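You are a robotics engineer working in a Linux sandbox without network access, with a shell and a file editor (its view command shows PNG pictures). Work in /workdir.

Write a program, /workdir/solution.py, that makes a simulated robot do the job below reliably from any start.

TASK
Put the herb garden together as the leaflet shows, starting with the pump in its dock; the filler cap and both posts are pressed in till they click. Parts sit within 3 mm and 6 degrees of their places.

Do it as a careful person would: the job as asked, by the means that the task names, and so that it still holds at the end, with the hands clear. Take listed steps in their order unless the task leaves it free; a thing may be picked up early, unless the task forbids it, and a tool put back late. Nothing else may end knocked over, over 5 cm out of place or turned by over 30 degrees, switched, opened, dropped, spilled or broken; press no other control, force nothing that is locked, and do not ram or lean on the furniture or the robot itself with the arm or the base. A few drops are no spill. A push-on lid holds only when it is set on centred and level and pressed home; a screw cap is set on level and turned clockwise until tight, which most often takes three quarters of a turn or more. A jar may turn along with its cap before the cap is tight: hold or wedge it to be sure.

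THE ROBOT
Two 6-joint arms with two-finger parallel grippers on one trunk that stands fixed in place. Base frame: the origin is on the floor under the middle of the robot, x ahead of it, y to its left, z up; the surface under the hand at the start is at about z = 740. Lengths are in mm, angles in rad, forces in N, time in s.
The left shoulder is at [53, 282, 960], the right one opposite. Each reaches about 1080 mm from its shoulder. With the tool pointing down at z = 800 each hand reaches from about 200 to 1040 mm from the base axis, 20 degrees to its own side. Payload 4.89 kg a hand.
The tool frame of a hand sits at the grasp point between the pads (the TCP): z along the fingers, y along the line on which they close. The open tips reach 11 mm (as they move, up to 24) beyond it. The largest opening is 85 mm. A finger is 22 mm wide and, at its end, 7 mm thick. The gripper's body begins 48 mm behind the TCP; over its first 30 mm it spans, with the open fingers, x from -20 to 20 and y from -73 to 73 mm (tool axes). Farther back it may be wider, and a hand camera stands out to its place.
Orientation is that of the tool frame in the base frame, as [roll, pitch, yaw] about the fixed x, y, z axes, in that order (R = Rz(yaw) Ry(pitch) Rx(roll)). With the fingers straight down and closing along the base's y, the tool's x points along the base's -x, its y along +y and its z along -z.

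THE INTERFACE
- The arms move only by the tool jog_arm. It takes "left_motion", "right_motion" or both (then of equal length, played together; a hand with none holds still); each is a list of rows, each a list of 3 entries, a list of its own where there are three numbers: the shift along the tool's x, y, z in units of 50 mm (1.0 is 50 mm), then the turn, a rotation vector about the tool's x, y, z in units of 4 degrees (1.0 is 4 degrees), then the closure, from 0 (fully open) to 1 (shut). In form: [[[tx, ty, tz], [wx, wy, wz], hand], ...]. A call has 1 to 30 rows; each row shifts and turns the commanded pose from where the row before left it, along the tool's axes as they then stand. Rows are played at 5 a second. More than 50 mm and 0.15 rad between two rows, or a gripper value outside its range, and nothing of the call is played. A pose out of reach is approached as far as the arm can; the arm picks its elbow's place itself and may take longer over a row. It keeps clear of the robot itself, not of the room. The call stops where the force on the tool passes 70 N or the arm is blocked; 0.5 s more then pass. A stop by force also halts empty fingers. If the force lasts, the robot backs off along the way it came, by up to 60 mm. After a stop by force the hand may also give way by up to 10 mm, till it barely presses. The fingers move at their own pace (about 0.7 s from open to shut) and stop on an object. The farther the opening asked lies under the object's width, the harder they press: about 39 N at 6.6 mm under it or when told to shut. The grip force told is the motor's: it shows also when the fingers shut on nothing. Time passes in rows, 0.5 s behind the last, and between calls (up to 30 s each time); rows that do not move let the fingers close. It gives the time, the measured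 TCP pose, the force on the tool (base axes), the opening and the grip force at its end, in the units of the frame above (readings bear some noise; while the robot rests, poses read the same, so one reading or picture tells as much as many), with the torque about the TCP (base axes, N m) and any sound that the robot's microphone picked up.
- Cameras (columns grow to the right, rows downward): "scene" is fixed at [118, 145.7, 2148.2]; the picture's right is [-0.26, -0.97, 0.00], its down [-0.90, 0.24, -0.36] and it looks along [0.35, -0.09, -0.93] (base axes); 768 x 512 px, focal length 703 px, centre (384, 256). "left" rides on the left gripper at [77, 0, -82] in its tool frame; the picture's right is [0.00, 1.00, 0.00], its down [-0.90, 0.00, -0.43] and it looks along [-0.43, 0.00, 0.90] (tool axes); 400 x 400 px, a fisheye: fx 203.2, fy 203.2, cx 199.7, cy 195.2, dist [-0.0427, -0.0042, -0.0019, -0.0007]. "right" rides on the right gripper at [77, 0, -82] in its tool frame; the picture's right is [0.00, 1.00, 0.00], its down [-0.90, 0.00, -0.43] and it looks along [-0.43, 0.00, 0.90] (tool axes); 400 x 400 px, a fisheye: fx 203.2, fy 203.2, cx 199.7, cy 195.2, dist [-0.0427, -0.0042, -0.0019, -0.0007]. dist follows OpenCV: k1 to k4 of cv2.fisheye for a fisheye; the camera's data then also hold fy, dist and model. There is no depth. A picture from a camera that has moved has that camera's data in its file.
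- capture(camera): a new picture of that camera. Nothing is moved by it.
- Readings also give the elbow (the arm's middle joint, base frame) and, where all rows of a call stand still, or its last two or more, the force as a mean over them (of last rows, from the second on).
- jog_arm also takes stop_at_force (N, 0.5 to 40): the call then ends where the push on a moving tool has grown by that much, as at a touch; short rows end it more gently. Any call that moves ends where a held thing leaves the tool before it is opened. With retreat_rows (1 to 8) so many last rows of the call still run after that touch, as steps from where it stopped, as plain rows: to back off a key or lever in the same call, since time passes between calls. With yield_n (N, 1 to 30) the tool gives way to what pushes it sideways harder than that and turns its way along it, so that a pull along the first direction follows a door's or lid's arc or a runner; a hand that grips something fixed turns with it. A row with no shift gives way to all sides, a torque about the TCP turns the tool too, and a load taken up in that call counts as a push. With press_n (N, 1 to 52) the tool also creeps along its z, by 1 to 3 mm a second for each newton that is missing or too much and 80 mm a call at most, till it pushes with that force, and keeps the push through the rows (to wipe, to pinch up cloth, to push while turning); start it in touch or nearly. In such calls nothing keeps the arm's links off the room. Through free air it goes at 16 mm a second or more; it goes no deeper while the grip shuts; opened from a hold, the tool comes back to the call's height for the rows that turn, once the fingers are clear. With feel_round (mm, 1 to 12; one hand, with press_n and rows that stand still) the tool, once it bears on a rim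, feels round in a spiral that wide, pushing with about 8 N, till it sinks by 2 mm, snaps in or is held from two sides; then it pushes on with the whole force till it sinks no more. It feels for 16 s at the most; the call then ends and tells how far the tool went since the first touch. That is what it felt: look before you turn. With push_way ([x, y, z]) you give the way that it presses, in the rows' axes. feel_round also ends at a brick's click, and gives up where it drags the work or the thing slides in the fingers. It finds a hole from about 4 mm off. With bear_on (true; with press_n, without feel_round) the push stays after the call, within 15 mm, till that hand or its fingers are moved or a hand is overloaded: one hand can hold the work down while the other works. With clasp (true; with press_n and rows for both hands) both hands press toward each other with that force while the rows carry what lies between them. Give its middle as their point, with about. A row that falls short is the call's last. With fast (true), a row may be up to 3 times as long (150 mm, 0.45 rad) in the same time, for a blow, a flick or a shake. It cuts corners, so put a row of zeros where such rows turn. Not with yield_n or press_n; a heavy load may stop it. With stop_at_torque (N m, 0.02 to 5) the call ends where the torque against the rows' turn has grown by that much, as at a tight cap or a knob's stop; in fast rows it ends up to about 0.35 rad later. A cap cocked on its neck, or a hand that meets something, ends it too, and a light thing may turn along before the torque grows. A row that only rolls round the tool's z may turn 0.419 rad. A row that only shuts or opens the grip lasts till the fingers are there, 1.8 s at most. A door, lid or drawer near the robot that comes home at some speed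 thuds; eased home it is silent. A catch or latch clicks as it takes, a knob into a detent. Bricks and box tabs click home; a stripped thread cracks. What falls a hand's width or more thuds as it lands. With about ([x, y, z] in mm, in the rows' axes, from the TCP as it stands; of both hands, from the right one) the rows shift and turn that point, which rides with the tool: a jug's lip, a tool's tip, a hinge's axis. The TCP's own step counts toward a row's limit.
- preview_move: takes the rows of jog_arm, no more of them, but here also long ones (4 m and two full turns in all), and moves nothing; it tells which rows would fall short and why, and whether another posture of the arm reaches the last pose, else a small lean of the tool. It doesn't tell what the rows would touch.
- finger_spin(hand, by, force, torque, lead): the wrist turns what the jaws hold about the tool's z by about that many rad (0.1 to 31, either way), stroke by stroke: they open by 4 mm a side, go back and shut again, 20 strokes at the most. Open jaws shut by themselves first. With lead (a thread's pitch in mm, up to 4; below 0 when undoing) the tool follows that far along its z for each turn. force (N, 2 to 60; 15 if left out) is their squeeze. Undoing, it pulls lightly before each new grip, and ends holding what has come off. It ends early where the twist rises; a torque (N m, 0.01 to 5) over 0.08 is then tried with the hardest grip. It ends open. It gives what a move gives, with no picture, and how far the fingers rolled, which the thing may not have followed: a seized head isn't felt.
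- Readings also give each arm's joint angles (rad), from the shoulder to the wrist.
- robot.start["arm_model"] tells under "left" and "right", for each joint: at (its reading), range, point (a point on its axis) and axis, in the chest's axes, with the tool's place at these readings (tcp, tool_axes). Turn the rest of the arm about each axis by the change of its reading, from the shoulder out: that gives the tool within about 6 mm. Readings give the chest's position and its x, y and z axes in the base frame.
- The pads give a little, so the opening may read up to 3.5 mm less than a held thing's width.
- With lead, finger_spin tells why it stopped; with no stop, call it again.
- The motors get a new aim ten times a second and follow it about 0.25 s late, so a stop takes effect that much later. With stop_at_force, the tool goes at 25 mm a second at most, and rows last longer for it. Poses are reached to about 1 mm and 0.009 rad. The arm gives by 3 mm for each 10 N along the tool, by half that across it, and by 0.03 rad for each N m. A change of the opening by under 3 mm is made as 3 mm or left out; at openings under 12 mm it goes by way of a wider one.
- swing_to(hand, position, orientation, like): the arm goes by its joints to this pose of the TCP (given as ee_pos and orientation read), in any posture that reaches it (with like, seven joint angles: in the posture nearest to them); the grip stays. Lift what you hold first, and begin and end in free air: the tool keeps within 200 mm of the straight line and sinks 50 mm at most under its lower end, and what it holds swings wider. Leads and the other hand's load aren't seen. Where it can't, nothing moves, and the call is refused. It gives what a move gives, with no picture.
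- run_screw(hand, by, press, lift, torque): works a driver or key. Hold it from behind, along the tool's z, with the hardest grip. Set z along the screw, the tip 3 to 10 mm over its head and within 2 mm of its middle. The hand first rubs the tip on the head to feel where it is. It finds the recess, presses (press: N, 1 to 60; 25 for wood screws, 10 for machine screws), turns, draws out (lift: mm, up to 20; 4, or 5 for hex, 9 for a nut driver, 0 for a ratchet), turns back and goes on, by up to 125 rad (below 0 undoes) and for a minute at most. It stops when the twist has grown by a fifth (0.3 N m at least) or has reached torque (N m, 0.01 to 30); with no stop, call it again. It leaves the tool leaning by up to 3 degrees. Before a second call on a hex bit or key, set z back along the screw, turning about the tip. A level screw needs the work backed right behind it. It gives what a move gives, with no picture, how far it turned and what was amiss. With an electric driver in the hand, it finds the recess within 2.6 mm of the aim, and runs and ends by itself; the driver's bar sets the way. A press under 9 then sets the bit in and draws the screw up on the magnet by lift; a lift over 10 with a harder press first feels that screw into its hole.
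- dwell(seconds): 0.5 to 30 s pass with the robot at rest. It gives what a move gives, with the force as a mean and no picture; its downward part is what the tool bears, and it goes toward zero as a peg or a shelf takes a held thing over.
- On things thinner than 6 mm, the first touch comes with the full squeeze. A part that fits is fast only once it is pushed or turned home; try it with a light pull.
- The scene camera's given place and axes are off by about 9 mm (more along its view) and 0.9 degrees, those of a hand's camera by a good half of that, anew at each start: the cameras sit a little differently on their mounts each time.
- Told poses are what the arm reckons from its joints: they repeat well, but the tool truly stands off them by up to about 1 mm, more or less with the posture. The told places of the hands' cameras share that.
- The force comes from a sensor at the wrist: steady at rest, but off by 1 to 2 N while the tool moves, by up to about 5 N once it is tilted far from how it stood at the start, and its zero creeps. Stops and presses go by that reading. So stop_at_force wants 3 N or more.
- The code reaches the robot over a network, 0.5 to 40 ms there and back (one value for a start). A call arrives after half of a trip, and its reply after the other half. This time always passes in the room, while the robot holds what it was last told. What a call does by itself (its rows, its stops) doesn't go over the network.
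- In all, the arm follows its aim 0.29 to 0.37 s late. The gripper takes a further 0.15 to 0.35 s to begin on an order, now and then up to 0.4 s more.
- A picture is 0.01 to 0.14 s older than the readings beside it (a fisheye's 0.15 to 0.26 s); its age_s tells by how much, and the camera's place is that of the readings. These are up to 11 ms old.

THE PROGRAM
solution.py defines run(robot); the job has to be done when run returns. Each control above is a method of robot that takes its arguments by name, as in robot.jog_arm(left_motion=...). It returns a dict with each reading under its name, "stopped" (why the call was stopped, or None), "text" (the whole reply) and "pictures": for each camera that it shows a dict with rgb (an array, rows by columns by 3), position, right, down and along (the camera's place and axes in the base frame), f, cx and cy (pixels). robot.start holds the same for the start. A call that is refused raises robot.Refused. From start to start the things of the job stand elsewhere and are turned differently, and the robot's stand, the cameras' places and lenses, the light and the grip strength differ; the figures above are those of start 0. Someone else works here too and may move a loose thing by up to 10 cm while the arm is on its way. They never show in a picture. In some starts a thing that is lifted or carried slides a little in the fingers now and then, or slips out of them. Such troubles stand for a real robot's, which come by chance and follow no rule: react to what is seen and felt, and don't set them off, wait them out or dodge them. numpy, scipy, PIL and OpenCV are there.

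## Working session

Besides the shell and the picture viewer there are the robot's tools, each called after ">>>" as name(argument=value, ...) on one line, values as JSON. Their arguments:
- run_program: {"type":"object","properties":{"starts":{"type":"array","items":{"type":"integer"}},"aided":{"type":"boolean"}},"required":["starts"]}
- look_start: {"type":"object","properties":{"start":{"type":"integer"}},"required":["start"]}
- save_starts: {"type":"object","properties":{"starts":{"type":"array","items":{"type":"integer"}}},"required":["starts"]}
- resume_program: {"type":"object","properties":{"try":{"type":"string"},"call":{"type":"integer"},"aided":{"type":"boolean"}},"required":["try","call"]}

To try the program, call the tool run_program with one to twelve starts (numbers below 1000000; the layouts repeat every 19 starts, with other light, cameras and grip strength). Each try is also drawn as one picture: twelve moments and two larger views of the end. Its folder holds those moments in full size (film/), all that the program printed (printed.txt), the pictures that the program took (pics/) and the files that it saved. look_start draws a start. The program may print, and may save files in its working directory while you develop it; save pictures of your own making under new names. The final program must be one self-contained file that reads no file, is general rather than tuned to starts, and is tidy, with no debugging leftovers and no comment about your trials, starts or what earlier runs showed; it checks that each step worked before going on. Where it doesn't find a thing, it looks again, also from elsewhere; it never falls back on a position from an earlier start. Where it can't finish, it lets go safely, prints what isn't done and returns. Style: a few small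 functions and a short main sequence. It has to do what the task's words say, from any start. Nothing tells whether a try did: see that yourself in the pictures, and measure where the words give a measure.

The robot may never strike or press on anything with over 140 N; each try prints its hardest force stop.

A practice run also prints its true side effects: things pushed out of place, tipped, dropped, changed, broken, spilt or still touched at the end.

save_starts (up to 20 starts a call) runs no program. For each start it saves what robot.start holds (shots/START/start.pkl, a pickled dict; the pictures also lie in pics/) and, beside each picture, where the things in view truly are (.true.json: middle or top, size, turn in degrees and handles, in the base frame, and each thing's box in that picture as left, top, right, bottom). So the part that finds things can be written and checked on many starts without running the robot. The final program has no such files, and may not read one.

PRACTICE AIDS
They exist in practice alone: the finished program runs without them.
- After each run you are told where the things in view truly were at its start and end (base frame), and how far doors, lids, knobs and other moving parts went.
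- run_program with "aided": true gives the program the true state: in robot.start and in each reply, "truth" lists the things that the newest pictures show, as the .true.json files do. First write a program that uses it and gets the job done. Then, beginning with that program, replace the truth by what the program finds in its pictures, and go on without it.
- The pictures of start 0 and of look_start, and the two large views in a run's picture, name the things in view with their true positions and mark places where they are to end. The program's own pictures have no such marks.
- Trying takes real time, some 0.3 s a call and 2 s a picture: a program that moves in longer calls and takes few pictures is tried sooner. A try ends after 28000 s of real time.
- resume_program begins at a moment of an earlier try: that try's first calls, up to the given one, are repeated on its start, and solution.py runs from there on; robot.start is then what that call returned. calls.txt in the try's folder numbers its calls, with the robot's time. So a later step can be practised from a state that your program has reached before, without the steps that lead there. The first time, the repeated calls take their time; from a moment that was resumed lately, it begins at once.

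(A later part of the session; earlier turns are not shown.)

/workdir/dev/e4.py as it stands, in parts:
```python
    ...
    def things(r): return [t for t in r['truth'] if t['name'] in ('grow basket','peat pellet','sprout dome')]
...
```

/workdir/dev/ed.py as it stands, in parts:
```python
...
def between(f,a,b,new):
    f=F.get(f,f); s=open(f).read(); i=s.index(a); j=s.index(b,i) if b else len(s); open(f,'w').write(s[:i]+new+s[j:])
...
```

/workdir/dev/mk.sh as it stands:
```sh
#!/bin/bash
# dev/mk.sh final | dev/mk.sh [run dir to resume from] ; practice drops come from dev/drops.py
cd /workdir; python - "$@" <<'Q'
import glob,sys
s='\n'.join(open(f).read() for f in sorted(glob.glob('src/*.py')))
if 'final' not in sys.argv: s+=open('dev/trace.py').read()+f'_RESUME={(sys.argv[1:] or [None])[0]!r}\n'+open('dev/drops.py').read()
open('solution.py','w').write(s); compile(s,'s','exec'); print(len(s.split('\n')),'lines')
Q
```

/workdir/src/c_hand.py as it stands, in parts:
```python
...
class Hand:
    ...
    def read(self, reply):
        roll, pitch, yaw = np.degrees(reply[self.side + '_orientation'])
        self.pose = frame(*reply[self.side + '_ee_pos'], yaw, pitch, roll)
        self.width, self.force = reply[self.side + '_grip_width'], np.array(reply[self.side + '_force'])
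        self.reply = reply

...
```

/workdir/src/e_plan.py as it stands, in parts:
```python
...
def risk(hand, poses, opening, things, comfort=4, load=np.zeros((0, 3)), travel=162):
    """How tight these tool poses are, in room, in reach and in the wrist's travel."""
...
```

```bash
cd /workdir && cat src/f_bench.py
```

```text
# ---------------------------------------------------------------- the work

PROBES = sorted(zip(*combinations(1.2 * np.arange(-3, 4), 1.2 * np.arange(-2, 3))), key=lambda p: np.hypot(0.8 * p[0], p[1]))[:17]


class Bench:
    """The hands and what they have seen of the work place."""

    def __init__(self, robot):
        self.left, self.right = self.hands = Hand(robot, 'left'), Hand(robot, 'right')
        self.things, self.bases = [], {}
        self.explored = False
        self.fresh = False  # whether nothing has been put in since the garden was last looked over

    def obstacles(self, *left_out):
        return [thing for thing in self.things if thing.lost is None and thing not in left_out]

    def open_steps(self):
        return [step for step in STEPS if not any(thing.step is step for thing in self.things)]

    def mate(self, step):
        return self.bases[step.base].pose @ step.place

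    def seat(self, step):
        return raised(self.mate(step), step.height)

    def travel(self, hand, *stops):
        """Brings the other hand out of the way and this one through the stops."""
        for other in self.hands:
            if other is not hand and gap(other.aim, other.rest) > 10:
                other.move(*route(other, other.rest, self.obstacles(other.held)), other.rest)
        hand.move(*route(hand, stops[0], self.obstacles(hand.held)), *stops)

    def look_from(self, hand, x, y, z, yaw):
        """A view from this place, or from the nearest one toward the hand's rest that is free."""
        poses = frame(*np.linspace((x, y, z), hand.rest[:3, 3], 30).T, yaw) @ DOWN
        hand.opening = 85
        self.travel(hand, poses[np.argmin(risk(hand, poses, 85, self.obstacles(), 10).clip(12))])
        return hand.look()

    def look_at(self, hand, spot, distance, side=UP, like=DOWN):
        hand.opening = 85
        self.travel(hand, viewpoint(hand, spot, distance, side, like, self.obstacles()))
        return hand.look()

    def look_around(self, spot, distance):
        """Views of the spot from three sides, by the nearer hand."""
        hand = self.left if spot[1] > self.bases[ROOM].pose[1, 3] else self.right
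        sides = frame(yaw=RANDOM.uniform(-30, 30) + np.array([60, 180, 300]), pitch=25)[:, :3, 2]
        return [self.look_at(hand, spot, distance, side) for side in sides]

    def locate(self, hand, kind, shape, pose, tool):
        """The pose of a shape that is expected at the given one, from a close view; None where it is not there."""
        size, points = abs(shape[:, :2]).max(), carry(pose, shape[:, :3])
        view = self.look_at(hand, np.r_[points.mean(0)[:2], points[:, 2].max()], max(125, 1.3 * size), like=tool)
        long_part = shape is kind.shape and size > 100
        found = fit(shape, pose, [view], slack(kind, 2, 2 * long_part, 1 * long_part))
        return found if score(shape, found, [view]) > SEEN else None

    # ------------------------------------------------------------ taking stock

    def calibrate(self, hand, thing, height):
        """Finds how the camera really sits on the hand, from views of a large part."""
        spots = [(thing.pose @ frame(along))[:2, 3] for along in (60, 0, -60)]
        yaws, mount = (-100, 5, 100) if hand is self.left else (-90, 15, 110), hand.mount
        views = [self.look_from(hand, *spot, height, yaw) for spot, yaw in zip(spots, yaws)]
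        views.append(self.look_from(hand, *spots[1], height + 100, -20 * hand.out))
        pose = fit(thing.kind.shape, thing.pose, views, slack(thing.kind, 8), (6, 6, 10, 0.6, 0.6, 0.6), (14, 9, 6, 4, 2.5, 1.5, 1.5))
        if score(thing.kind.shape, pose, views) < SEEN:
            hand.mount = mount
            raise Trouble(f'the {hand.side} camera does not see the {thing.kind.name} clearly')
        thing.pose = pose

    def survey(self, hand, x, y):
        """Finds the tray near this place and the parts on and about it."""
        height, wanted, views = 1010 if hand is self.left else 950, LOOSE_PARTS[hand.side], []
        for spots in ([(-110, -30, 0), (0, -10, 60), (90, -30, -25)], [(110, 20, 20), (-20, 50, -60), (-170, 30, 30)]):
            views += [self.look_from(hand, x + dx, y + hand.out * dy, height, hand.out * yaw) for dx, dy, yaw in spots]
            trays, found = search(TRAYS[hand.side], views, frame(x, y, TABLE), (120, 120)), []
            holders = [tray.pose @ place for tray in trays for place in tray.kind.holders]
            for kind, count in wanted.items():
                found += search(kind, views, frame(x, y, TRAY), (260, 210), count, self.things + found, holders * kind.round)
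            if trays and sum(score(thing.kind.shape, thing.pose, views) > SURE for thing in found) == sum(wanted.values()):
                break
        for thing in found:
            on_tray = all(beside(carry(inv(tray.pose), thing.pose[None, :3, 3]), tray.kind.bodies[0]) < 0 for tray in trays)
            thing.pose[2, 3] = TRAY if on_tray else TABLE
            thing.pose = fit(thing.kind.shape, thing.pose, views, slack(thing.kind, 3))
        for kind, count in wanted.items():
            missing = count - sum(thing.kind is kind for thing in found)
            found += [Thing(kind, frame(x, y, TRAY), lost=frame(x, y, TRAY)) for _ in range(missing)]
        self.things += found + trays

    def explore(self):
        """Finds the tank and the deck, calibrates both cameras on them and surveys the trays."""
        self.right.move(self.right.rest)
        views = []
        for x, y in ((700, 150), (820, 250), (600, 50), (600, 350)):
            self.left.move(frame(x, y, 1060) @ DOWN)
            views.append(self.left.look())
            decks = search(DECK, views, frame(780, 250, TRAY), (220, 250))
            tanks = search(TANK, views, frame(820, 0, TABLE, -90), (220, 220))
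            if decks and tanks:
                break
        else:
            raise Trouble('the tank or the deck was not found')
        tank, deck, room = self.things = [*tanks, *decks, Thing(ROOM, raised(tanks[0].pose, -TABLE))]
        self.bases = {thing.kind: thing for thing in self.things}
        self.calibrate(self.left, deck, 870)
        tank.pose = fit(TANK.shape, tank.pose, views, slack(TANK, 8), reaches=(9, 6, 4, 2.5))
        room.pose = raised(tank.pose, -TABLE)
        self.survey(self.left, *deck.pose[:2, 3] + (0, 140))
        self.calibrate(self.right, tank, 890)
        self.survey(self.right, *tank.pose[:2, 3] + (-20, -330))
        self.explored = True

    def inspect(self):
        """Finds the garden anew and checks that the parts on top are still in their seats."""
        seated = [thing for thing in self.things if thing.step]
        base = self.bases[DECK if self.bases[DECK].step else TANK]
        outline = Kind(base.kind.name, PLATE if base.step else TANK.shape, base.kind.bodies)
        views = self.look_around(base.pose[:3, 3], 280)
        found = search(outline, views, base.pose, (120, 120))
        if not found:
            raise Trouble(f'the {base.kind.name} was not found')
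        shift = found[0].pose @ inv(base.pose)
        for thing in [self.bases[TANK], *seated]:
            thing.pose = shift @ thing.pose
        for thing in seated:
            kind, later = thing.kind, STEPS[STEPS.index(thing.step) + 1:]
            covered = any(other.step in later and norm((other.pose - thing.pose)[:2, 3]) < 10 for other in seated)
            if kind.clicks or covered or kind is DECK or thing.step.base is not base.kind:
                continue
            pose = fit(kind.shape, thing.pose, views, slack(kind, 2))
            if gap(pose, thing.pose) > 4 or max(score(kind.shape, pose, [view]) for view in views) < SEEN:
                thing.step, thing.lost = None, thing.pose

    def examine(self, kind, pose, seats):
        """The match and pose of a part that seems to be at about this pose, from close views."""
        others = self.obstacles()
        self.things.append(Thing(kind, pose))
        try:
            views = self.look_around(middle(kind, pose), max(150, 1.4 * kind.size, kind.height))
        finally:
            self.things.pop()
        return hunt(kind, np.vstack([[pose], scatter(kind, pose, 6, others, 6000)]), seats, views, others)

    def find(self, thing):
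        """Looks for a lost thing: near where it was lost, then farther about, then about where it last stood."""
        kind, others, best = thing.kind, self.obstacles(), (SEEN, None)
        seats = [thing.pose] + [self.seat(step) for step in self.open_steps() if step.kind is kind]
        for near, span, distance in ((thing.lost, 55, 260), (thing.lost, 140, 400), (thing.pose, 140, 400)):
            views = self.look_around(np.r_[middle(kind, near)[:2], TRAY + 30], distance)
            value, pose = hunt(kind, scatter(kind, near, span, others, 60000), seats, views, others)
            if value > 0.8 * SEEN:
                best = max(best, self.examine(kind, pose, seats), key=lambda entry: entry[0])
            if best[0] > SURE:
                break
        if best[1] is None:
            raise Trouble(f'the {kind.name} was not found')
        thing.pose, thing.lost = best[1], None

    def take_stock(self):
        if self.explored:
            self.inspect()
        else:
            self.explore()
        for thing in [thing for thing in self.things if thing.lost is not None]:
            self.find(thing)
        self.fresh = True

    # ------------------------------------------------------------ handling

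    def take(self, hand, thing, grasp):
        """Grips the thing and lifts it."""
        kind = thing.kind
        pose = self.locate(hand, kind, kind.shape, thing.pose, thing.pose @ grasp)
        if pose is None or gap(pose, thing.pose) > 6:
            thing.lost = thing.pose
            raise Trouble(f'the {kind.name} is not where it was')
        thing.pose, tool = pose, pose @ grasp
        thing.tried.append(tool)
        above = frame(*unit(UP - tool[2, 1] * tool[:3, 1]) * headroom(thing, tool)) @ tool
        hand.opening = thing.opening
        self.travel(hand, raised(above, 20), above)
        thing.lost = pose
        if hand.creep(tool, 4, 5):
            raise Trouble(f'the fingers met something beside the {kind.name}')
        hand.grip(0)
        if not 0.7 * kind.width < hand.width < thing.opening - 5:
            raise Trouble(f'the fingers did not get the {kind.name}')
        x, _, z, _, pitch, _ = numbers(inv(hand.pose) @ tool)
        hand.held, hand.hold, hand.span = thing, frame(x, 0, z, pitch=pitch) @ inv(grasp), hand.width
        thing.lost = None
        hand.move(overhead(hand.aim, kind))

    def lower(self, hand, target, play):
        """Lowers what is held to the target; where it lands on a rim, tries again a little aside."""
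        kind, heading = hand.held.kind, frame(yaw=numbers(target)[3])
        height = kind.entry + 8
        for x, y in PROBES:
            aim = frame(*(heading @ frame(x, y))[:3, 3]) @ target
            hand.move(raised(hand.aim, target[2, 3] + height - hand.aim[2, 3]), raised(aim, height))
            error = (aim @ hand.hold - hand.pose @ hand.hold)[:2, 3]
            hand.creep(frame(*error * (norm(error) > 0.5), -7) @ aim, 1.5, 9)
            height = hand.pose[2, 3] - target[2, 3]
            if height < play or hand.clicked:
                return
            height += min(kind.entry, 14) + 2
        raise Trouble(f'the {kind.name} does not go into its seat')

    def put(self, hand, goal, into_seat):
        """Sets the held thing down at the goal and lets go; gives the tool's pose there."""
        thing, kind = hand.held, hand.held.kind
        _, target = release(hand, kind, hand.hold, goal, self.obstacles(thing))
        self.travel(hand, overhead(target, kind), raised(target, kind.entry + 15))
        hand.clicked = False
        self.lower(hand, target, kind.play if into_seat else np.inf)
        if into_seat and kind.clicks and not hand.clicked:
            hand.creep(raised(hand.aim, -20), 1.5, 25)
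        thing.pose, thing.tried, hand.held = target @ hand.hold, [], None
        hand.grip(thing.opening)
        hand.move(raised(hand.aim, headroom(thing, hand.aim) + 15))
        return target

    def push_home(self, thing, goal):
        """Presses on the thing's top with the shut finger tips, and checks by touch that it is home."""
        kind = thing.kind
        _, hand, grasp = plan(self.hands, thing, goal, self.obstacles(thing))
        if hand:
            tool = thing.pose @ grasp
            edge = tool @ frame(-11 * np.clip(10 * tool[2, 0], -1, 1), 0, tip(0))
            target = frame(*np.r_[middle(kind, thing.pose)[:2], goal[2, 3] + kind.height] - edge[:3, 3]) @ tool
            hand.opening, hand.clicked = 0, False
            self.travel(hand, raised(target, 40), raised(target, 15))
            hand.creep(raised(target, -5 - kind.push / 2), 1, kind.push)
            home = hand.clicked or abs(hand.pose[2, 3] - target[2, 3]) < 3
            hand.move(raised(target, 40))
        if not (hand and home):
            thing.lost = thing.pose
            raise Trouble(f'the {kind.name} does not go home')

    def spots(self, thing, pitch):
        """Free places before the tank where the thing can stand (at pitch 0) or lie (at pitch 90)."""
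        kind, others = thing.kind, self.obstacles(thing)
        x, yaw = combinations((0, -70, 70), (0, 90, 180, 270) if pitch else (0,) if kind.round else (0, 90))
        poses = resting(kind, centred(kind, self.bases[ROOM].pose @ frame(x, -150, TABLE, yaw, pitch)), [])
        return [pose for pose in poses
                if clearances(others, carry(raised(pose, 3), kind.shape[:, :3])).min() > 2 and offset(kind, thing.pose, pose) > 10]

    def relay(self, thing, goal):
        """Moves the thing to a free spot where that makes the way to the goal easier, and tells whether it did."""
        kind, others = thing.kind, self.obstacles(thing)
        best, stations = (plan(self.hands, thing, goal, others)[0] - 10, None), [(0, goal)]
        if best[0] < 40:
            return False
        for pitch in [90] if kind.rest else [0, 90] if kind.round and thing.fallen else [0]:
            onwards = [(min(np.hypot(rest, plan(self.hands, Thing(kind, spot), pose, others)[0]) for rest, pose in stations), spot)
                       for spot in self.spots(thing, pitch)]
            onwards.sort(key=lambda entry: entry[0])
            stations += onwards[:1]
            for onward, spot in onwards:
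                if onward < best[0]:
                    cost, hand, grasp = plan(self.hands, thing, spot, others)
                    if hand and np.hypot(cost, onward) < best[0]:
                        best = np.hypot(cost, onward), (hand, grasp, spot)
        if best[1]:
            hand, grasp, spot = best[1]
            self.take(hand, thing, grasp)
            self.put(hand, spot, False)
            if thing.fallen:
                thing.lost = thing.pose
                self.find(thing)
        return bool(best[1])

    def bring(self, thing, step):
        """Brings the thing into the step's seat, and tells whether it clicked."""
        kind, goal, others = thing.kind, self.seat(step), self.obstacles(thing)
        for _ in range(3):
            if not self.relay(thing, goal):
                break
        _, hand, grasp = plan(self.hands, thing, goal, others)
        if not hand:
            thing.lost = thing.pose
            raise Trouble(f'no hand can bring the {kind.name} to its seat')
        mate = self.locate(hand, kind, step.mate, self.mate(step), release(hand, kind, inv(grasp), goal, others)[1])
        if mate is not None:
            goal = raised(mate, step.height)
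        elif not self.fresh:
            raise Trouble(f'the seat of the {kind.name} does not show')
        self.take(hand, thing, grasp)
        tool = self.put(hand, goal, True)
        if not kind.push:
            pose = self.locate(hand, kind, kind.shape, thing.pose, tool)
            if pose is None or offset(kind, pose, goal) > 4:
                thing.lost = thing.pose
                raise Trouble(f'the {kind.name} does not sit right')
            thing.pose = pose
        return hand.clicked

    def install(self, step):
        """Does one step of the leaflet with the loose part that suits best."""
        kind, goal = step.kind, self.seat(step)
        loose = [thing for thing in self.things if thing.kind is kind and not thing.step]
        thing = min(loose, key=lambda thing: (gap(thing.pose, goal) > 20, thing.pose[2, 2] > 0.99, thing.pose[0, 3]))
        clicked = offset(kind, thing.pose, goal) > 4 and self.bring(thing, step)
        if kind.push and not clicked:
            self.push_home(thing, goal)
        thing.step, self.fresh = step, False
        if kind is DECK:
            thing.pose = frame(*numbers(thing.pose)[:2], goal[2, 3], numbers(thing.pose)[3])
            self.calibrate(self.right, thing, 900)

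    def let_go(self, hand):
        """Puts what the hand holds back where it came from, and gets the hand clear."""
        thing = hand.held
        if thing:
            with suppress(Trouble):
                hand.move(overhead(hand.aim, thing.kind))
                self.travel(hand, overhead(thing.tried[-1], thing.kind), raised(thing.tried[-1], thing.kind.entry + 15))
            with suppress(Trouble):
                hand.creep(raised(hand.aim, TABLE - hand.aim[2, 3]), 3, 8)
            thing.lost, hand.held = hand.pose @ hand.hold, None
        if gap(hand.aim, hand.rest) > 10:
            with suppress(Trouble):
                hand.grip(max(hand.opening, hand.width + 10))
                hand.move(raised(hand.aim, max(60, 900 - hand.aim[2, 3])))


def headroom(thing, tool):
    """How far the tool has to rise for the finger tips to be clear above the thing."""
    top = carry(thing.pose, thing.kind.shape[:, :3] * (1, 1, thing.kind.height / thing.kind.shape[:, 2].max()))[:, 2].max()
    balls = gripper(thing.opening)
    return top + 12 - (carry(tool, balls[:, :3])[:, 2] - balls[:, 3]).min()


def run(robot):
    bench = Bench(robot)
    for _ in range(15):
        try:
            bench.take_stock()
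            for step in bench.open_steps():
                bench.install(step)
            break
        except Trouble as trouble:
            print(f'Looking again, as {trouble}.')
            for hand in bench.hands:
                bench.let_go(hand)
    for hand in bench.hands:
        with suppress(Trouble):
            bench.travel(hand, hand.rest)
    for step in bench.open_steps():
        print(f'Not done: the {step.kind.name} is not in its place.')
```

```bash
cd /workdir && cat dev/trace.py dev/drops.py dev/sum.py dev/ed.py dev/prof.py
```

```text
# ======== development tracing (not part of the final program)
import pickle, time, traceback, sys, glob, os
_NM={'pump':'water pump','light bar':'light bar','filler cap':'filler cap','float stick':'float stick','pellet':'peat pellet','basket':'grow basket','dome':'sprout dome','deck':'grow deck'}
_KINDS={k.name:k for k in (TANK,ROOM,PUMP,DECK,BASKET,PELLET,DOME,CAP,FLOAT,POST,BAR)}; _KINDS.update(TRAYS); _KN={v:k for k,v in _KINDS.items()}
_LOG=[]; _STATES=[]; _TXT=open('trace.txt','w'); _B=[]; _START=int(os.getcwd().split('start')[-1])
np.set_printoptions(precision=1,suppress=True,linewidth=220)
def _say(*a): print(*a,file=_TXT,flush=True)
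def _true(reply,kind,p):
    c=[t for t in reply.get('truth') or [] if t['name']==_NM.get(kind.name)]
    return min(c,key=lambda t:norm(np.array(t['centre'])-p)) if c else None
def _err(reply,kind,pose):
    mid=(pose@frame(z=kind.height/2))[:3,3]; t=_true(reply,kind,mid)
    return '-' if t is None else f"true-est {np.array(t['centre'])-mid} tilt {t['tilt']}"+('' if kind.round else f" yaw {(t['yaw']-numbers(pose)[3]+90)%180-90:.1f}")
def _caller():
    f=sys._getframe(2); n=[]
    while f and len(n)<3:
        if not f.f_code.co_name.startswith(('_','<')): n.append(f.f_code.co_name)
        f=f.f_back
    return '/'.join(n[::-1])
def _things(s): return [(_KN[t.kind],t.pose.copy(),t.step and STEPS.index(t.step),t.lost) for t in s.things]
def _pose(k,p): return f'{(p@frame(z=k.height/2))[:3,3]} tilt {angle(p[:3,2],UP):.0f}'
_CALLS=[0]; _LAST=[{}]; _STEP=[None]
def _wrap():
    play,look,read=Hand.play,Hand.look,Hand.read
    def _play(s,poses,**k):
        held=s.held; t0=s.reply['t']
        try: return play(s,poses,**k)
        finally:
            _CALLS[0]+=s.reply['t']!=t0; r=s.reply['stopped']; _LAST[0]=s.reply
            r0=r and ('touch' if 'changed by as much' in r else r[:200])
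            _say(f"  #{_CALLS[0]} t{s.reply['t']:.0f} {s.side[0]} {_caller()} n{len(poses)} {numbers(s.pose@DOWN)} lag{(s.pose-poses[-1])[:3,3]} w{s.width:.1f} F{s.force}",(f'HELD {(s.pose@s.hold)[:3,3]} '+_err(s.reply,held.kind,s.pose@s.hold)) if held else '',('STOP '+r0) if r else '',f"HEARD {s.reply['heard']}" if s.reply.get('heard') else '')
    def _look(s):
        r=s.robot.capture(camera=s.side); _CALLS[0]+=1; pic=r['pictures'][s.side]; _LAST[0]=r
        _LOG.append(dict(name=_caller(),call=_CALLS[0],side=s.side,pic=pic,pose=s.pose,width=s.width,truth=r.get('truth'),mount=s.mount,things=_things(_B[0]),step=_STEP[0]))
        _say(f'  #{_CALLS[0]} pic {len(_LOG)-1}'); _B[0]._view=View(s,pic); return _B[0]._view
    Hand.play,Hand.look=_play,_look
    def after(name,note):
        f=getattr(Bench,name)
        def _g(s,*a,**k):
            try: r=f(s,*a,**k)
            except Trouble as e:
                if not hasattr(e,'said'): _say('TROUBLE',name,e); e.said=1
                raise
            _say(name.upper(),note(s,r,*a)); return r
        setattr(Bench,name,_g)
    init=Bench.__init__
    def _init(s,r):
        if r.start['t']>0: r.start['pictures']=pickle.load(open('/workdir/shots/0/start.pkl','rb'))['pictures']
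        init(s,r); _B.append(s); s._m=[h.mount for h in s.hands]
    Bench.__init__=_init
    g=globals(); fit0,plan0,refine0=g['fit'],g['plan'],g['hunt']; last=[None]; fits=[]
    def _fit(*a,**k): last[0]=fit0(*a,**k); return last[0]
    def _plan(hands,thing,goal,o):
        r=plan0(hands,thing,goal,o); last.append(f"{r[1] and r[1].side[0]}{r[0]:.0f}"); return r
    def _hunt(kind,*a):
        r=refine0(kind,*a); fits.append(r); _say('HUNT',f'{r[0]:.2f}',r[1] is not None and _pose(kind,r[1])); return r
    g['fit'],g['plan'],g['hunt']=_fit,_plan,_hunt
    after('calibrate',lambda s,r,h,t,*a:f"{h.side} {np.round(numbers(inv(s._m[s.hands.index(h)])@h.mount),2).tolist()} {np.round(numbers(t.pose),2).tolist()} "+_err(_LAST[0],t.kind,t.pose))
    after('survey',lambda s,r,h,*a:'\n    '.join(['']+[f'{t.kind.name} {numbers(t.pose)[:4]} '+('LOST' if t.lost is not None else _err(_LAST[0],t.kind,t.pose)) for t in s.things if t.kind in LOOSE_PARTS[h.side] or t.kind is TRAYS[h.side]]))
    def _conf(s,r,hand,kind,shape,pose,tool):
        q=last[0]; _LOG[-1]['confirm']=(kind.name,shape is kind.shape,pose,q)
        return f"{kind.name} {'part' if shape is kind.shape else 'mate'} {numbers(q)[:4]} moved {(numbers(q)-numbers(pose))} m{score(shape,q,[s._view]):.2f} "+(_err(_LAST[0],kind,q) if shape is kind.shape else '')
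    after('locate',_conf)
    after('lower',lambda s,r,h,t,*a:f'{h.held.kind.name} foot-goal {(h.pose@h.hold-t@h.hold)[:3,3]}')
    after('push_home',lambda s,r,*a:'')
    def _found(s,r,t):
        o=f"{t.kind.name} {_pose(t.kind,t.pose)} m{max(f[0] for f in fits if f[1] is not None and gap(f[1],t.pose)<.01):.2f} {_err(_LAST[0],t.kind,t.pose)}"; fits.clear(); return o
    after('find',_found)
    after('inspect',lambda s,r:f"{numbers(s.bases[TANK].pose)[:4]} lost {[t.kind.name for t in s.things if t.lost is not None]}")
    after('take',lambda s,r,h,t,g_:f"{t.kind.name} {h.side} pitch {numbers(g_@DOWN)[4]:.0f} plan {last[-1]}")
    after('install',lambda s,r,step:step.kind.name); after('explore',lambda s,r:'')
    inst=Bench.install
    def _inst(s,step):
        _STEP[0]=STEPS.index(step)
        _STATES.append(dict(call=_CALLS[0],t=max(h.reply['t'] for h in s.hands),step=_STEP[0],things=_things(s),hands=[(h.aim,h.opening,h.mount) for h in s.hands]))
        _say(f'STEP {_STEP[0]} {step.kind.name} at call {_CALLS[0]}'); return inst(s,step)
    Bench.install=_inst
    ex=Bench.explore
    def _ex(s):
        t=s.left.reply['t']
        if not _RESUME: return ex(s)
        st=min(pickle.load(open(f'/workdir/runs/{_RESUME}/states.pkl','rb')),key=lambda x:abs(x['t']-t))
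        s.things=[Thing(_KINDS[k],p,None if i is None else STEPS[i],l) for k,p,i,l in st['things']]; _CALLS[0]=st['call']
        s.bases={t.kind:t for t in s.things if t.kind in (TANK,DECK,ROOM)}; s.explored=True
        for h,(a,o,m) in zip(s.hands,st['hands']): h.aim,h.opening,h.mount=a,o,m
        _say('RESUMED',st['step'],st['t'],t)
    Bench.explore=_ex
    travel=Bench.travel; drops=dict(_DROPS.get(_START,{}))
    def _travel(s,hand,*stops):
        if hand.held and _STEP[0] in drops:   # practice: let go on the way
            poses=hand.path([*route(hand,stops[0],s.obstacles(hand.held)),stops[0]],25); k=max(1,int(len(poses)*drops.pop(_STEP[0])))
            thing,hand.held=hand.held,None
            if k>4: hand.play(poses[:k-4][-30:]) if k<=34 else (hand.play(poses[:k-34]),hand.play(poses[k-34:k-4]))
            rows=poses[max(k-4,0):k+2]; out=[]; aim=hand.aim
            for i,p in enumerate(rows):
                d=inv(aim)@p; aim=p
                out.append([list(d[:3,3]/50),list(Rotation.from_matrix(d[:3,:3]).as_rotvec(degrees=True)/4),1 if i<len(rows)-4 else 1-(thing.kind.width+14)/85])
            hand.read(hand.robot.jog_arm(**{hand.side+'_motion':out})); _CALLS[0]+=1; hand.aim=hand.pose; hand.opening=thing.kind.width+14
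            thing.lost=hand.pose@hand.hold; raise Trouble(f'the {thing.kind.name} was let go for practice')
        return travel(s,hand,*stops)
    Bench.travel=_travel
_run=run; _print=print; print=lambda *a,**k:_print(*a,**{"file":_TXT,"flush":True,**k})
def run(robot):
    t0=time.time(); _wrap()
    try: _run(robot)
    except Exception: _say(traceback.format_exc()); _print("EXC",traceback.format_exc()[-120:])
    if _B: _say('OPEN',[STEPS.index(s) for s in _B[0].open_steps()])
    pickle.dump(_LOG,open('log.pkl','wb')); pickle.dump(_STATES,open('states.pkl','wb')); _say('real',time.time()-t0,'cpu',time.process_time())
_DROPS={}
import sys,re,glob
# one line per step: scores, probes, depth; -q prints only steps with something unusual
quiet='-q' in sys.argv
for d in [g.split('/')[-1] for a in sys.argv[1:] if a!='-q' for g in sorted(glob.glob(f'/workdir/runs/{a}' if 'start' in a else f'/workdir/runs/{a}_*'))]:
    cur=dict(h='explore',c=[],n=0,odd=False); out=[cur]; tail=''; t=0
    for l in open(f'/workdir/runs/{d}/trace.txt'):
        m=re.match(r'  #\d+ t(\d+)',l); t=m[1] if m else t
        if l.startswith('STEP'):
            cur=dict(h=l.split(' at call')[0][5:]+'@'+l.split()[-1],c=[],n=0,odd=False); out.append(cur)
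        elif l.startswith('LOCATE'):
            m=re.search(r'(part|mate) \[.*?\] moved \[(.*?)\] m([\d.-]+) ?(true-est \[(.*?)\])?',l); mv=m[2].split()
            cur['c'].append(f"{m[1][0]}{m[3]}({mv[0]},{mv[1]})"+(f"e({','.join(m[5].split()[:2])})" if m[5] and not quiet else '')); cur['odd']|=float(m[3])<0.5
        elif 'lower/creep' in l: cur['n']+=1
        elif l.startswith('TAKE'): cur['c'].append(l.split()[-5][0]+l.split()[-3])
        elif l.startswith('LOWER'): cur['c'].append(f"n{cur['n']}["+' '.join(l.split('[')[1].split(']')[0].split())+']'); cur['odd']|=cur['n']>1; cur['n']=0
        elif l.startswith('TROUBLE'): cur['c'].append('!! '+l[8:100].strip()); cur['odd']=True
        elif 'push_home/creep' in l: cur['c'].append('push%.1f'%(float(re.search(r'lag\[(.*?)\]',l)[1].split()[2])-(7.5 if 'dome' in cur['h'] else 22.5)))
        elif l.startswith('INSPECT'): cur['c'].append('lost'+l.split('lost')[1].strip())
        elif l.startswith('FIND'): cur['c'].append('\n      '+' '.join(l.split())); cur['odd']=True
        elif 'LOST' in l: cur['c'].append(l.split()[0]+' LOST'); cur['odd']=True
        elif l.startswith(('OPEN','real','Traceback')): tail+=' '+l.strip()[:22]
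        if 'HEARD' in l: cur['c'].append(l.split('HEARD ')[1].strip()+('*' if 'put/creep' in l else ''))
    print('==',d,'t',t,tail)
    last=None; n=0
    for c in out:
        key=(c['h'].split('@')[0],[x for x in c['c'] if x.startswith('!!')])
        n=n+1 if key==last else 0; last=key
        if n==2: print('   ...')
        if (c['odd'] or not quiet) and n<2: print((c['h']+' '+' '.join(c['c']))[:900])
def sub(f,a,b):
    f=F.get(f,f); s=open(f).read(); assert s.count(a)==1,(f,a,s.count(a)); open(f,'w').write(s.replace(a,b))
def between(f,a,b,new):
    f=F.get(f,f); s=open(f).read(); i=s.index(a); j=s.index(b,i) if b else len(s); open(f,'w').write(s[:i]+new+s[j:])
F=dict(a='src/a_frames.py',v='src/b_vision.py',h='src/c_hand.py',k='src/d_kit.py',p='src/e_plan.py',s='src/e_search.py',b='src/f_bench.py',t='dev/trace.py')
src=open('/workdir/dev/t9.py').read(); exec(src[:src.index("if __name__")])
import cProfile,pstats
b=world(12); out=[]; fake(b,out)
def go():
    for step in STEPS:
        if any(t.kind is step.kind and not t.step for t in b.things): b.install(step)
cProfile.run('go()','/tmp/prof'); print(''.join(out)); pstats.Stats('/tmp/prof').sort_stats('cumtime').print_stats(14)
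```

```bash
cd /workdir && export OMP_NUM_THREADS=1 && python dev/prof.py 2>&1 | head -30 && python - <<'Q'
exec(open('dev/ed.py').read())
between('p','def beside(','def risk(','''def outside(a, b):
    """The distance from a corner region, given the distances beyond its two sides; inside it is negative."""
    return np.sqrt(np.maximum(a, 0) ** 2 + np.maximum(b, 0) ** 2) + np.minimum(np.maximum(a, b), 0)


def beside(points, body):
    """How far the points, seen from above, lie outside the body."""
    x, y, length, width, _, corner = body
    return outside(abs(points[..., 0] - x) - (length - corner), abs(points[..., 1] - y) - (width - corner)) - corner


def clearances(things, centres, radii=0):
    """For each set of balls, the least distance to each of the things."""
    result, flat = [], centres.reshape(-1, 3).T.astype(np.float32)
    for thing in things:
        into = inv(thing.pose).astype(np.float32)
        local = (into[:3, :3] @ flat + into[:3, 3:]).T
        distances = [outside(beside(local, body), abs(local[:, 2] - body[4] / 2) - body[4] / 2) for body in thing.kind.bodies]
        result.append((np.min(distances, 0).reshape(centres.shape[:-1]) - radii).min(-1))
    return np.stack(result, -1)


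''')
Q
python dev/prof.py 2>&1 | head -30
```

```text
l-0/14r-0/26l-30/31r-10/23r-10/22r-0/21r-10/22r-10/30r-10/29r-10/29r-10/28r-10/27r-20/32r-20/36r-10/27l-30/32l-10/17(41°205)l-60/42l-20/22l-20/40r-20/32
Sat Dec 26 04:48:54 2026    /tmp/prof

         12414416 function calls (12414170 primitive calls) in 39.458 seconds

   Ordered by: cumulative time
   List reduced from 198 to 14 due to restriction <14>

   ncalls  tottime  percall  cumtime  percall filename:lineno(function)
        1    0.000    0.000   39.458   39.458 {built-in method builtins.exec}
        1    0.000    0.000   39.458   39.458 <string>:1(<module>)
        1    0.000    0.000   39.458   39.458 /workdir/dev/prof.py:4(go)
       19    0.000    0.000   39.458    2.077 /workdir/src/f_bench.py:301(install)
       19    0.001    0.000   39.447    2.076 /workdir/src/f_bench.py:276(bring)
     4577    0.193    0.000   37.638    0.008 /workdir/src/e_plan.py:26(risk)
     4589    5.831    0.001   35.780    0.008 /workdir/src/e_plan.py:13(clearances)
     2076    0.016    0.000   28.872    0.014 /workdir/src/e_plan.py:47(work_risk)
       54    0.024    0.000   28.206    0.522 /workdir/src/e_plan.py:79(plan)
   253570    6.255    0.000   26.482    0.000 /workdir/src/e_plan.py:6(beside)
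   844008   17.781    0.000   17.781    0.000 {method 'reduce' of 'numpy.ufunc' objects}
       21    0.000    0.000   16.348    0.778 /workdir/src/f_bench.py:251(relay)
      959    0.009    0.000   12.277    0.013 /workdir/src/e_plan.py:72(release)
   254046    0.082    0.000   12.242    0.000 {method 'max' of 'numpy.ndarray' objects}


l-0/14r-0/26l-30/31r-10/23r-10/22r-0/21r-10/22r-10/30r-10/29r-10/29r-10/28r-10/27r-20/32r-20/36r-10/27l-30/32l-10/17(41°205)l-60/42l-20/22l-20/40r-20/32
Sat Dec 26 04:49:08 2026    /tmp/prof

         9160049 function calls (9159803 primitive calls) in 12.919 seconds

   Ordered by: cumulative time
   List reduced from 200 to 14 due to restriction <14>

   ncalls  tottime  percall  cumtime  percall filename:lineno(function)
        1    0.000    0.000   12.919   12.919 {built-in method builtins.exec}
        1    0.000    0.000   12.919   12.919 <string>:1(<module>)
        1    0.000    0.000   12.919   12.919 /workdir/dev/prof.py:4(go)
       19    0.000    0.000   12.919    0.680 /workdir/src/f_bench.py:301(install)
       19    0.001    0.000   12.908    0.679 /workdir/src/f_bench.py:276(bring)
     4577    0.187    0.000   11.151    0.002 /workdir/src/e_plan.py:28(risk)
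       54    0.024    0.000    9.997    0.185 /workdir/src/e_plan.py:81(plan)
     2076    0.015    0.000    9.840    0.005 /workdir/src/e_plan.py:49(work_risk)
     4589    1.754    0.000    9.318    0.002 /workdir/src/e_plan.py:17(clearances)
       21    0.000    0.000    6.481    0.309 /workdir/src/f_bench.py:251(relay)
      959    0.009    0.000    4.514    0.005 /workdir/src/e_plan.py:74(release)
   507140    3.950    0.000    3.950    0.000 /workdir/src/e_plan.py:6(outside)
   253570    1.319    0.000    3.581    0.000 /workdir/src/e_plan.py:11(beside)
       52    0.001    0.000    1.902    0.037 <string>:27(locate)
```

```bash
cd /workdir && dev/mk.sh
```

```text
1188 lines
```

>>> run_program(starts=[2,5,7,12,6,1], aided=true)

```text
start 2: the program ran to its end; ended at 1172 s after 413 calls; force stops 0; side effects: none; picture: runs/015_start2/film.png
truly, at the start (base frame, mm): water pump middle [717.0, 366.0, 769.0], turned 1.0 degrees; grow deck middle [851.0, 198.0, 760.0], turned 1.0 degrees; grow basket middle [724.0, -273.0, 768.0], turned 58.0 degrees; peat pellet middle [790.0, -377.0, 771.0], turned -108.0 degrees; sprout dome middle [740.0, -445.0, 761.0], turned 127.0 degrees; grow basket middle [835.0, -290.0, 768.0], turned -90.0 degrees; peat pellet middle [911.0, -335.0, 771.0], turned -104.0 degrees; sprout dome middle [843.0, -491.0, 761.0], turned 156.0 degrees; grow basket middle [920.0, -261.0, 768.0], turned 106.0 degrees; peat pellet middle [881.0, -406.0, 771.0], turned 139.0 degrees; sprout dome middle [914.0, -466.0, 761.0], turned -90.0 degrees; grow basket middle [995.0, -290.0, 768.0], turned -90.0 degrees; peat pellet middle [970.0, -392.0, 771.0], turned -96.0 degrees; sprout dome middle [994.0,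 -466.0, 761.0], turned -90.0 degrees; float stick middle [857.0, 370.0, 784.0], turned -89.0 degrees; light bar middle [848.0, 317.0, 752.0], turned 1.0 degrees
truly, at the end (base frame, mm): grow deck middle [895.0, -64.0, 816.0], turned -90.0 degrees; grow basket middle [917.0, 21.0, 801.0], turned 98.0 degrees; peat pellet middle [918.0, 21.0, 807.0], turned -49.0 degrees; sprout dome middle [917.0, 21.0, 833.0], turned -170.0 degrees; grow basket middle [917.0, -35.0, 801.0], turned -40.0 degrees; peat pellet middle [917.0, -92.0, 807.0], turned -65.0 degrees; sprout dome middle [916.0, -36.0, 833.0], turned -105.0 degrees; grow basket middle [917.0, -92.0, 801.0], turned -140.0 degrees; peat pellet middle [915.0, -35.0, 807.0], turned -171.0 degrees; sprout dome middle [917.0, -92.0, 833.0], turned 1.0 degrees; grow basket middle [917.0, -149.0, 801.0], turned -40.0 degrees; peat pellet middle [917.0, -149.0, 807.0], turned -48.0 degrees; sprout dome middle [917.0, -149.0, 833.0], turned -7.0 degrees; float stick middle [859.0, 36.0, 808.0], turned -109.0 degrees; light bar middle [917.0, -64.0, 971.0], turned -90.0 degrees; filler cap middle [859.0, -164.0, 819.0], turned -78.0 degrees

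start 5: the program ran to its end; ended at 1162 s after 405 calls; force stops 0; side effects: none; picture: runs/015_start5/film.png
truly, at the start (base frame, mm): water pump middle [710.0, 372.0, 769.0], turned 5.0 degrees; grow deck middle [855.0, 213.0, 760.0], turned 5.0 degrees; grow basket middle [725.0, -356.0, 768.0], turned -27.0 degrees; peat pellet middle [753.0, -432.0, 771.0], turned -81.0 degrees; sprout dome middle [741.0, -500.0, 761.0], turned -84.0 degrees; grow basket middle [814.0, -293.0, 768.0], turned -62.0 degrees; peat pellet middle [811.0, -403.0, 771.0], turned -84.0 degrees; sprout dome middle [820.0, -491.0, 761.0], turned -84.0 degrees; grow basket middle [881.0, -307.0, 768.0], turned -84.0 degrees; peat pellet middle [856.0, -369.0, 771.0], turned -93.0 degrees; sprout dome middle [888.0, -477.0, 761.0], turned -119.0 degrees; grow basket middle [960.0, -299.0, 768.0], turned -84.0 degrees; peat pellet middle [939.0, -359.0, 771.0], turned -43.0 degrees; sprout dome middle [971.0, -453.0, 761.0], turned -150.0 degrees; float stick middle [875.0, 386.0, 784.0], turned -151.0 degrees; light bar middle [844.0, 331.0, 752.0], turned 5.0 degrees
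truly, at the end (base frame, mm): grow deck middle [894.0, -62.0, 816.0], turned -90.0 degrees; grow basket middle [916.0, 22.0, 801.0], turned 24.0 degrees; peat pellet middle [917.0, 22.0, 807.0], turned -21.0 degrees; sprout dome middle [916.0, 22.0, 833.0], turned -14.0 degrees; grow basket middle [916.0, -35.0, 801.0], turned -12.0 degrees; peat pellet middle [915.0, -34.0, 807.0], turned -49.0 degrees; sprout dome middle [916.0, -35.0, 833.0], turned -21.0 degrees; grow basket middle [916.0, -89.0, 801.0], turned -66.0 degrees; peat pellet middle [915.0, -89.0, 807.0], turned -41.0 degrees; sprout dome middle [915.0, -90.0, 833.0], turned -28.0 degrees; grow basket middle [917.0, -147.0, 801.0], turned -62.0 degrees; peat pellet middle [916.0, -147.0, 807.0], turned 5.0 degrees; sprout dome middle [916.0, -147.0, 833.0], turned -68.0 degrees; float stick middle [858.0, 38.0, 808.0], turned 179.0 degrees; light bar middle [917.0, -63.0, 971.0], turned -90.0 degrees; filler cap middle [859.0, -162.0, 819.0], turned -74.0 degrees

start 7: the program ran to its end; ended at 906 s after 344 calls; force stops 0; side effects: none; picture: runs/015_start7/film.png
truly, at the start (base frame, mm): water pump middle [612.0, 311.0, 769.0], turned 9.0 degrees; grow deck middle [766.0, 160.0, 760.0], turned 9.0 degrees; grow basket middle [608.0, -319.0, 768.0], turned 114.0 degrees; peat pellet middle [632.0, -390.0, 771.0], turned 40.0 degrees; sprout dome middle [640.0, -529.0, 761.0], turned -90.0 degrees; grow basket middle [714.0, -347.0, 768.0], turned -138.0 degrees; peat pellet middle [750.0, -440.0, 771.0], turned -159.0 degrees; sprout dome middle [720.0, -529.0, 761.0], turned -90.0 degrees; grow basket middle [800.0, -375.0, 768.0], turned -73.0 degrees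; peat pellet middle [835.0, -476.0, 771.0], turned 107.0 degrees; sprout dome middle [800.0, -529.0, 761.0], turned -90.0 degrees; grow basket middle [895.0, -348.0, 768.0], turned -15.0 degrees; peat pellet middle [889.0, -471.0, 771.0], turned 27.0 degrees; sprout dome middle [880.0, -529.0, 761.0], turned -90.0 degrees; float stick middle [777.0, 329.0, 784.0], turned -77.0 degrees; light bar middle [748.0, 278.0, 752.0], turned 9.0 degrees
truly, at the end (base frame, mm): grow deck middle [795.0, -113.0, 816.0], turned -90.0 degrees; grow basket middle [818.0, -29.0, 801.0], turned 164.0 degrees; peat pellet middle [817.0, -29.0, 807.0], turned 110.0 degrees; sprout dome middle [818.0, -30.0, 833.0], turned -3.0 degrees; grow basket middle [817.0, -85.0, 801.0], turned -67.0 degrees; peat pellet middle [818.0, -85.0, 807.0], turned -99.0 degrees; sprout dome middle [817.0, -85.0, 833.0], turned 9.0 degrees; grow basket middle [817.0, -141.0, 801.0], turned -132.0 degrees; peat pellet middle [818.0, -140.0, 807.0], turned 157.0 degrees; sprout dome middle [817.0, -141.0, 833.0], turned -92.0 degrees; grow basket middle [818.0, -197.0, 801.0], turned 46.0 degrees; peat pellet middle [818.0, -197.0, 807.0], turned 107.0 degrees; sprout dome middle [818.0, -197.0, 833.0], turned 48.0 degrees; float stick middle [758.0, -13.0, 808.0], turned -117.0 degrees; light bar middle [817.0, -114.0, 971.0], turned -90.0 degrees; filler cap middle [760.0, -213.0, 819.0], turned -51.0 degrees

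start 12: the program ran to its end; ended at 1023 s after 379 calls; force stops 0; side effects: none; picture: runs/015_start12/film.png
truly, at the start (base frame, mm): water pump middle [680.0, 348.0, 769.0], turned -6.0 degrees; grow deck middle [792.0, 163.0, 760.0], turned -6.0 degrees; grow basket middle [644.0, -344.0, 768.0], turned -28.0 degrees; peat pellet middle [709.0, -477.0, 771.0], turned 88.0 degrees; sprout dome middle [704.0, -549.0, 761.0], turned -82.0 degrees; grow basket middle [766.0, -335.0, 768.0], turned -176.0 degrees; peat pellet middle [772.0, -482.0, 771.0], turned -107.0 degrees; sprout dome middle [794.0, -547.0, 761.0], turned 7.0 degrees; grow basket middle [854.0, -344.0, 768.0], turned -82.0 degrees; peat pellet middle [786.0, -429.0, 771.0], turned 163.0 degrees; sprout dome middle [874.0, -546.0, 761.0], turned 165.0 degrees; grow basket middle [917.0, -341.0, 768.0], turned -82.0 degrees; peat pellet middle [929.0, -428.0, 771.0], turned -82.0 degrees; sprout dome middle [941.0, -516.0, 761.0], turned -82.0 degrees; float stick middle [819.0, 333.0, 784.0], turned -96.0 degrees; light bar middle [804.0, 282.0, 752.0], turned -6.0 degrees
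truly, at the end (base frame, mm): grow deck middle [845.0, -113.0, 816.0], turned -90.0 degrees; grow basket middle [866.0, -28.0, 801.0], turned 23.0 degrees; peat pellet middle [865.0, -29.0, 807.0], turned 157.0 degrees; sprout dome middle [865.0, -29.0, 833.0], turned -13.0 degrees; grow basket middle [868.0, -86.0, 801.0], turned -137.0 degrees; peat pellet middle [866.0, -85.0, 807.0], turned 10.0 degrees; sprout dome middle [867.0, -85.0, 833.0], turned 111.0 degrees; grow basket middle [867.0, -141.0, 801.0], turned -141.0 degrees; peat pellet middle [868.0, -141.0, 807.0], turned -135.0 degrees; sprout dome middle [868.0, -141.0, 833.0], turned -78.0 degrees; grow basket middle [868.0, -196.0, 801.0], turned -21.0 degrees; peat pellet middle [868.0, -196.0, 807.0], turned -18.0 degrees; sprout dome middle [868.0, -196.0, 833.0], turned 27.0 degrees; float stick middle [808.0, -14.0, 808.0], turned -120.0 degrees; light bar middle [868.0, -112.0, 971.0], turned -90.0 degrees; filler cap middle [810.0, -213.0, 819.0], turned 165.0 degrees

start 6: the program ran to its end; ended at 1141 s after 399 calls; force stops 0; side effects: none; picture: runs/015_start6/film.png
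truly, at the start (base frame, mm): water pump middle [724.0, 414.0, 769.0], turned 5.0 degrees; grow deck middle [868.0, 253.0, 760.0], turned 5.0 degrees; grow basket middle [738.0, -264.0, 768.0], turned 132.0 degrees; peat pellet middle [711.0, -334.0, 771.0], turned 153.0 degrees; sprout dome middle [726.0, -449.0, 761.0], turned 143.0 degrees; grow basket middle [813.0, -270.0, 768.0], turned -86.0 degrees; peat pellet middle [820.0, -357.0, 771.0], turned -86.0 degrees; sprout dome middle [827.0, -445.0, 761.0], turned -86.0 degrees; grow basket middle [893.0, -263.0, 768.0], turned -86.0 degrees; peat pellet middle [867.0, -332.0, 771.0], turned -64.0 degrees; sprout dome middle [907.0, -439.0, 761.0], turned -86.0 degrees; grow basket middle [972.0, -245.0, 768.0], turned -40.0 degrees; peat pellet middle [931.0, -382.0, 771.0], turned -118.0 degrees; sprout dome middle [987.0, -433.0, 761.0], turned -86.0 degrees; float stick middle [864.0, 425.0, 784.0], turned -85.0 degrees; light bar middle [858.0, 372.0, 752.0], turned 5.0 degrees
truly, at the end (base frame, mm): grow deck middle [895.0, -14.0, 816.0], turned -90.0 degrees; grow basket middle [917.0, 70.0, 801.0], turned 151.0 degrees; peat pellet middle [918.0, 71.0, 807.0], turned -166.0 degrees; sprout dome middle [917.0, 70.0, 833.0], turned -169.0 degrees; grow basket middle [917.0, 14.0, 801.0], turned -35.0 degrees; peat pellet middle [916.0, 14.0, 807.0], turned -40.0 degrees; sprout dome middle [916.0, 13.0, 833.0], turned -32.0 degrees; grow basket middle [917.0, -42.0, 801.0], turned -66.0 degrees; peat pellet middle [916.0, -41.0, 807.0], turned -23.0 degrees; sprout dome middle [917.0, -42.0, 833.0], turned 13.0 degrees; grow basket middle [917.0, -98.0, 801.0], turned 1.0 degrees; peat pellet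 middle [917.0, -97.0, 807.0], turned -48.0 degrees; sprout dome middle [917.0, -98.0, 833.0], turned 11.0 degrees; float stick middle [858.0, 87.0, 808.0], turned -116.0 degrees; light bar middle [917.0, -14.0, 971.0], turned -90.0 degrees; filler cap middle [859.0, -114.0, 819.0], turned -65.0 degrees

start 1: the program ran to its end; ended at 1338 s after 380 calls; force stops 0; side effects: none; picture: runs/015_start1/film.png
truly, at the start (base frame, mm): water pump middle [684.0, 447.0, 769.0], turned -2.0 degrees; grow deck middle [809.0, 271.0, 760.0], turned -2.0 degrees; grow basket middle [707.0, -240.0, 768.0], turned -44.0 degrees; peat pellet middle [661.0, -361.0, 771.0], turned 46.0 degrees; sprout dome middle [663.0, -427.0, 761.0], turned -18.0 degrees; grow basket middle [777.0, -254.0, 768.0], turned -93.0 degrees; peat pellet middle [807.0, -327.0, 771.0], turned 50.0 degrees; sprout dome middle [767.0, -429.0, 761.0], turned -93.0 degrees; grow basket middle [857.0, -258.0, 768.0], turned -93.0 degrees; peat pellet middle [852.0, -346.0, 771.0], turned -93.0 degrees; sprout dome middle [834.0, -432.0, 761.0], turned -171.0 degrees; grow basket middle [927.0, -244.0, 768.0], turned 73.0 degrees; peat pellet middle [902.0, -353.0, 771.0], turned -95.0 degrees; sprout dome middle [927.0, -438.0, 761.0], turned -93.0 degrees; float stick middle [856.0, 443.0, 784.0], turned -6.0 degrees; light bar middle [812.0, 390.0, 752.0], turned -2.0 degrees
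truly, at the end (base frame, mm): water pump middle [870.0, -141.0, 774.0], turned 0.0 degrees; grow deck middle [809.0, 271.0, 760.0], turned -2.0 degrees; grow basket middle [707.0, -240.0, 768.0], turned -44.0 degrees; peat pellet middle [661.0, -361.0, 771.0], turned 46.0 degrees; sprout dome middle [663.0, -427.0, 761.0], turned -18.0 degrees; grow basket middle [777.0, -254.0, 768.0], turned -93.0 degrees; peat pellet middle [807.0, -327.0, 771.0], turned 50.0 degrees; sprout dome middle [767.0, -429.0, 761.0], turned -93.0 degrees; grow basket middle [857.0, -258.0, 768.0], turned -93.0 degrees; peat pellet middle [852.0, -346.0, 771.0], turned -93.0 degrees; sprout dome middle [834.0, -432.0, 761.0], turned -171.0 degrees; grow basket middle [927.0, -244.0, 768.0], turned 73.0 degrees; peat pellet middle [902.0, -353.0, 771.0], turned -95.0 degrees; sprout dome middle [927.0, -438.0, 761.0], turned -93.0 degrees; float stick middle [856.0, 443.0, 784.0], turned -6.0 degrees; light bar middle [812.0, 390.0, 752.0], turned -2.0 degrees
```

```bash
cd /workdir && python dev/sum.py -q 015; python dev/sum.py 015_start1
```

```text
== 015_start1 t 1338  OPEN [0, 1, 2, 3, 4, 5 real 900.3090918064117
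0 pump@38 p0.85(1.,1.) l-0 n1[0.6 -0.1 0.] m0.82(-0.8,-0.3) p1.00(-0.5,0.3) r-0 thud !! install the pump slipped out of the fingers lost['pump'] 
      FIND pump [ 868.9 -143.3 777.3] tilt 76 m0.68 true-est [ 1.1 2.3 -3.3] tilt 68 yaw 83.6
0 pump@83 !! install no hand can bring the pump to its seat lost['pump'] 
      FIND pump [ 867.5 -138.9 776.3] tilt 76 m0.66 true-est [ 2.5 -2.1 -2.3] tilt 68 yaw -88.3
0 pump@105 !! install no hand can bring the pump to its seat lost['pump'] 
      FIND pump [ 867.5 -141.5 782.4] tilt 95 m0.68 true-est [ 2.5 0.5 -8.4] tilt 68 yaw 70.3
   ...
== 015_start12 t 1023  OPEN [] real 624.286544084549 
== 015_start2 t 1172  OPEN [] real 641.4744157791138
4 basket@127 m0.79(-0.,0.2) p0.89(-0.6,0.3) !! take the fingers did not get the basket lost['basket'] 
      FIND basket [ 867.9 -275.6 768.7] tilt 0 m0.99 true-est [ 0.1 -0.4 -0.7] tilt 0
== 015_start5 t 1162  OPEN [] real 661.3660545349121
15 float stick@303 m0.99(0.4,0.6) p0.52(0.7,0.2) l-10 n1[-1.4 1.2 1.6] p0.36(-0.8,1.2) !! install the float stick does not sit right lost['float stick'] 
      FIND float stick [858.2 37.3 807.1] tilt 0 m0.80 true-est [-0.2 0.7 0.9] tilt 0
== 015_start6 t 1141  OPEN [] real 634.6968712806702
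0 pump@38 p0.81(-0.1,0.5) l-0 n1[-0.3 -0.3 -0.2] m0.61(-0.9,-0.9) p1.00(-1.1,-0.1) r-10 n3[0.1 -1.8 -0.1] p0.87(0.8,-1.1)
11 dome@252 m0.45(-0.1,-0.1) p0.97(-0.2,0.) r-30 n1[1.1 0.2 7.6] push-0.9
== 015_start7 t 906  OPEN [] real 547.8763198852539
== 015_start1 t 1338  OPEN [0, 1, 2, 3, 4, 5 real 900.3090918064117
explore 
0 pump@38 p0.85(1.,1.)e(-0.5,0.6) l-0 n1[0.6 -0.1 0.] m0.82(-0.8,-0.3) p1.00(-0.5,0.3)e(1.3,-0.9) r-0 thud !! install the pump slipped out of the fingers lost['pump'] 
      FIND pump [ 868.9 -143.3 777.3] tilt 76 m0.68 true-est [ 1.1 2.3 -3.3] tilt 68 yaw 83.6
0 pump@83 !! install no hand can bring the pump to its seat lost['pump'] 
      FIND pump [ 867.5 -138.9 776.3] tilt 76 m0.66 true-est [ 2.5 -2.1 -2.3] tilt 68 yaw -88.3
0 pump@105 !! install no hand can bring the pump to its seat lost['pump'] 
      FIND pump [ 867.5 -141.5 782.4] tilt 95 m0.68 true-est [ 2.5 0.5 -8.4] tilt 68 yaw 70.3
   ...
```

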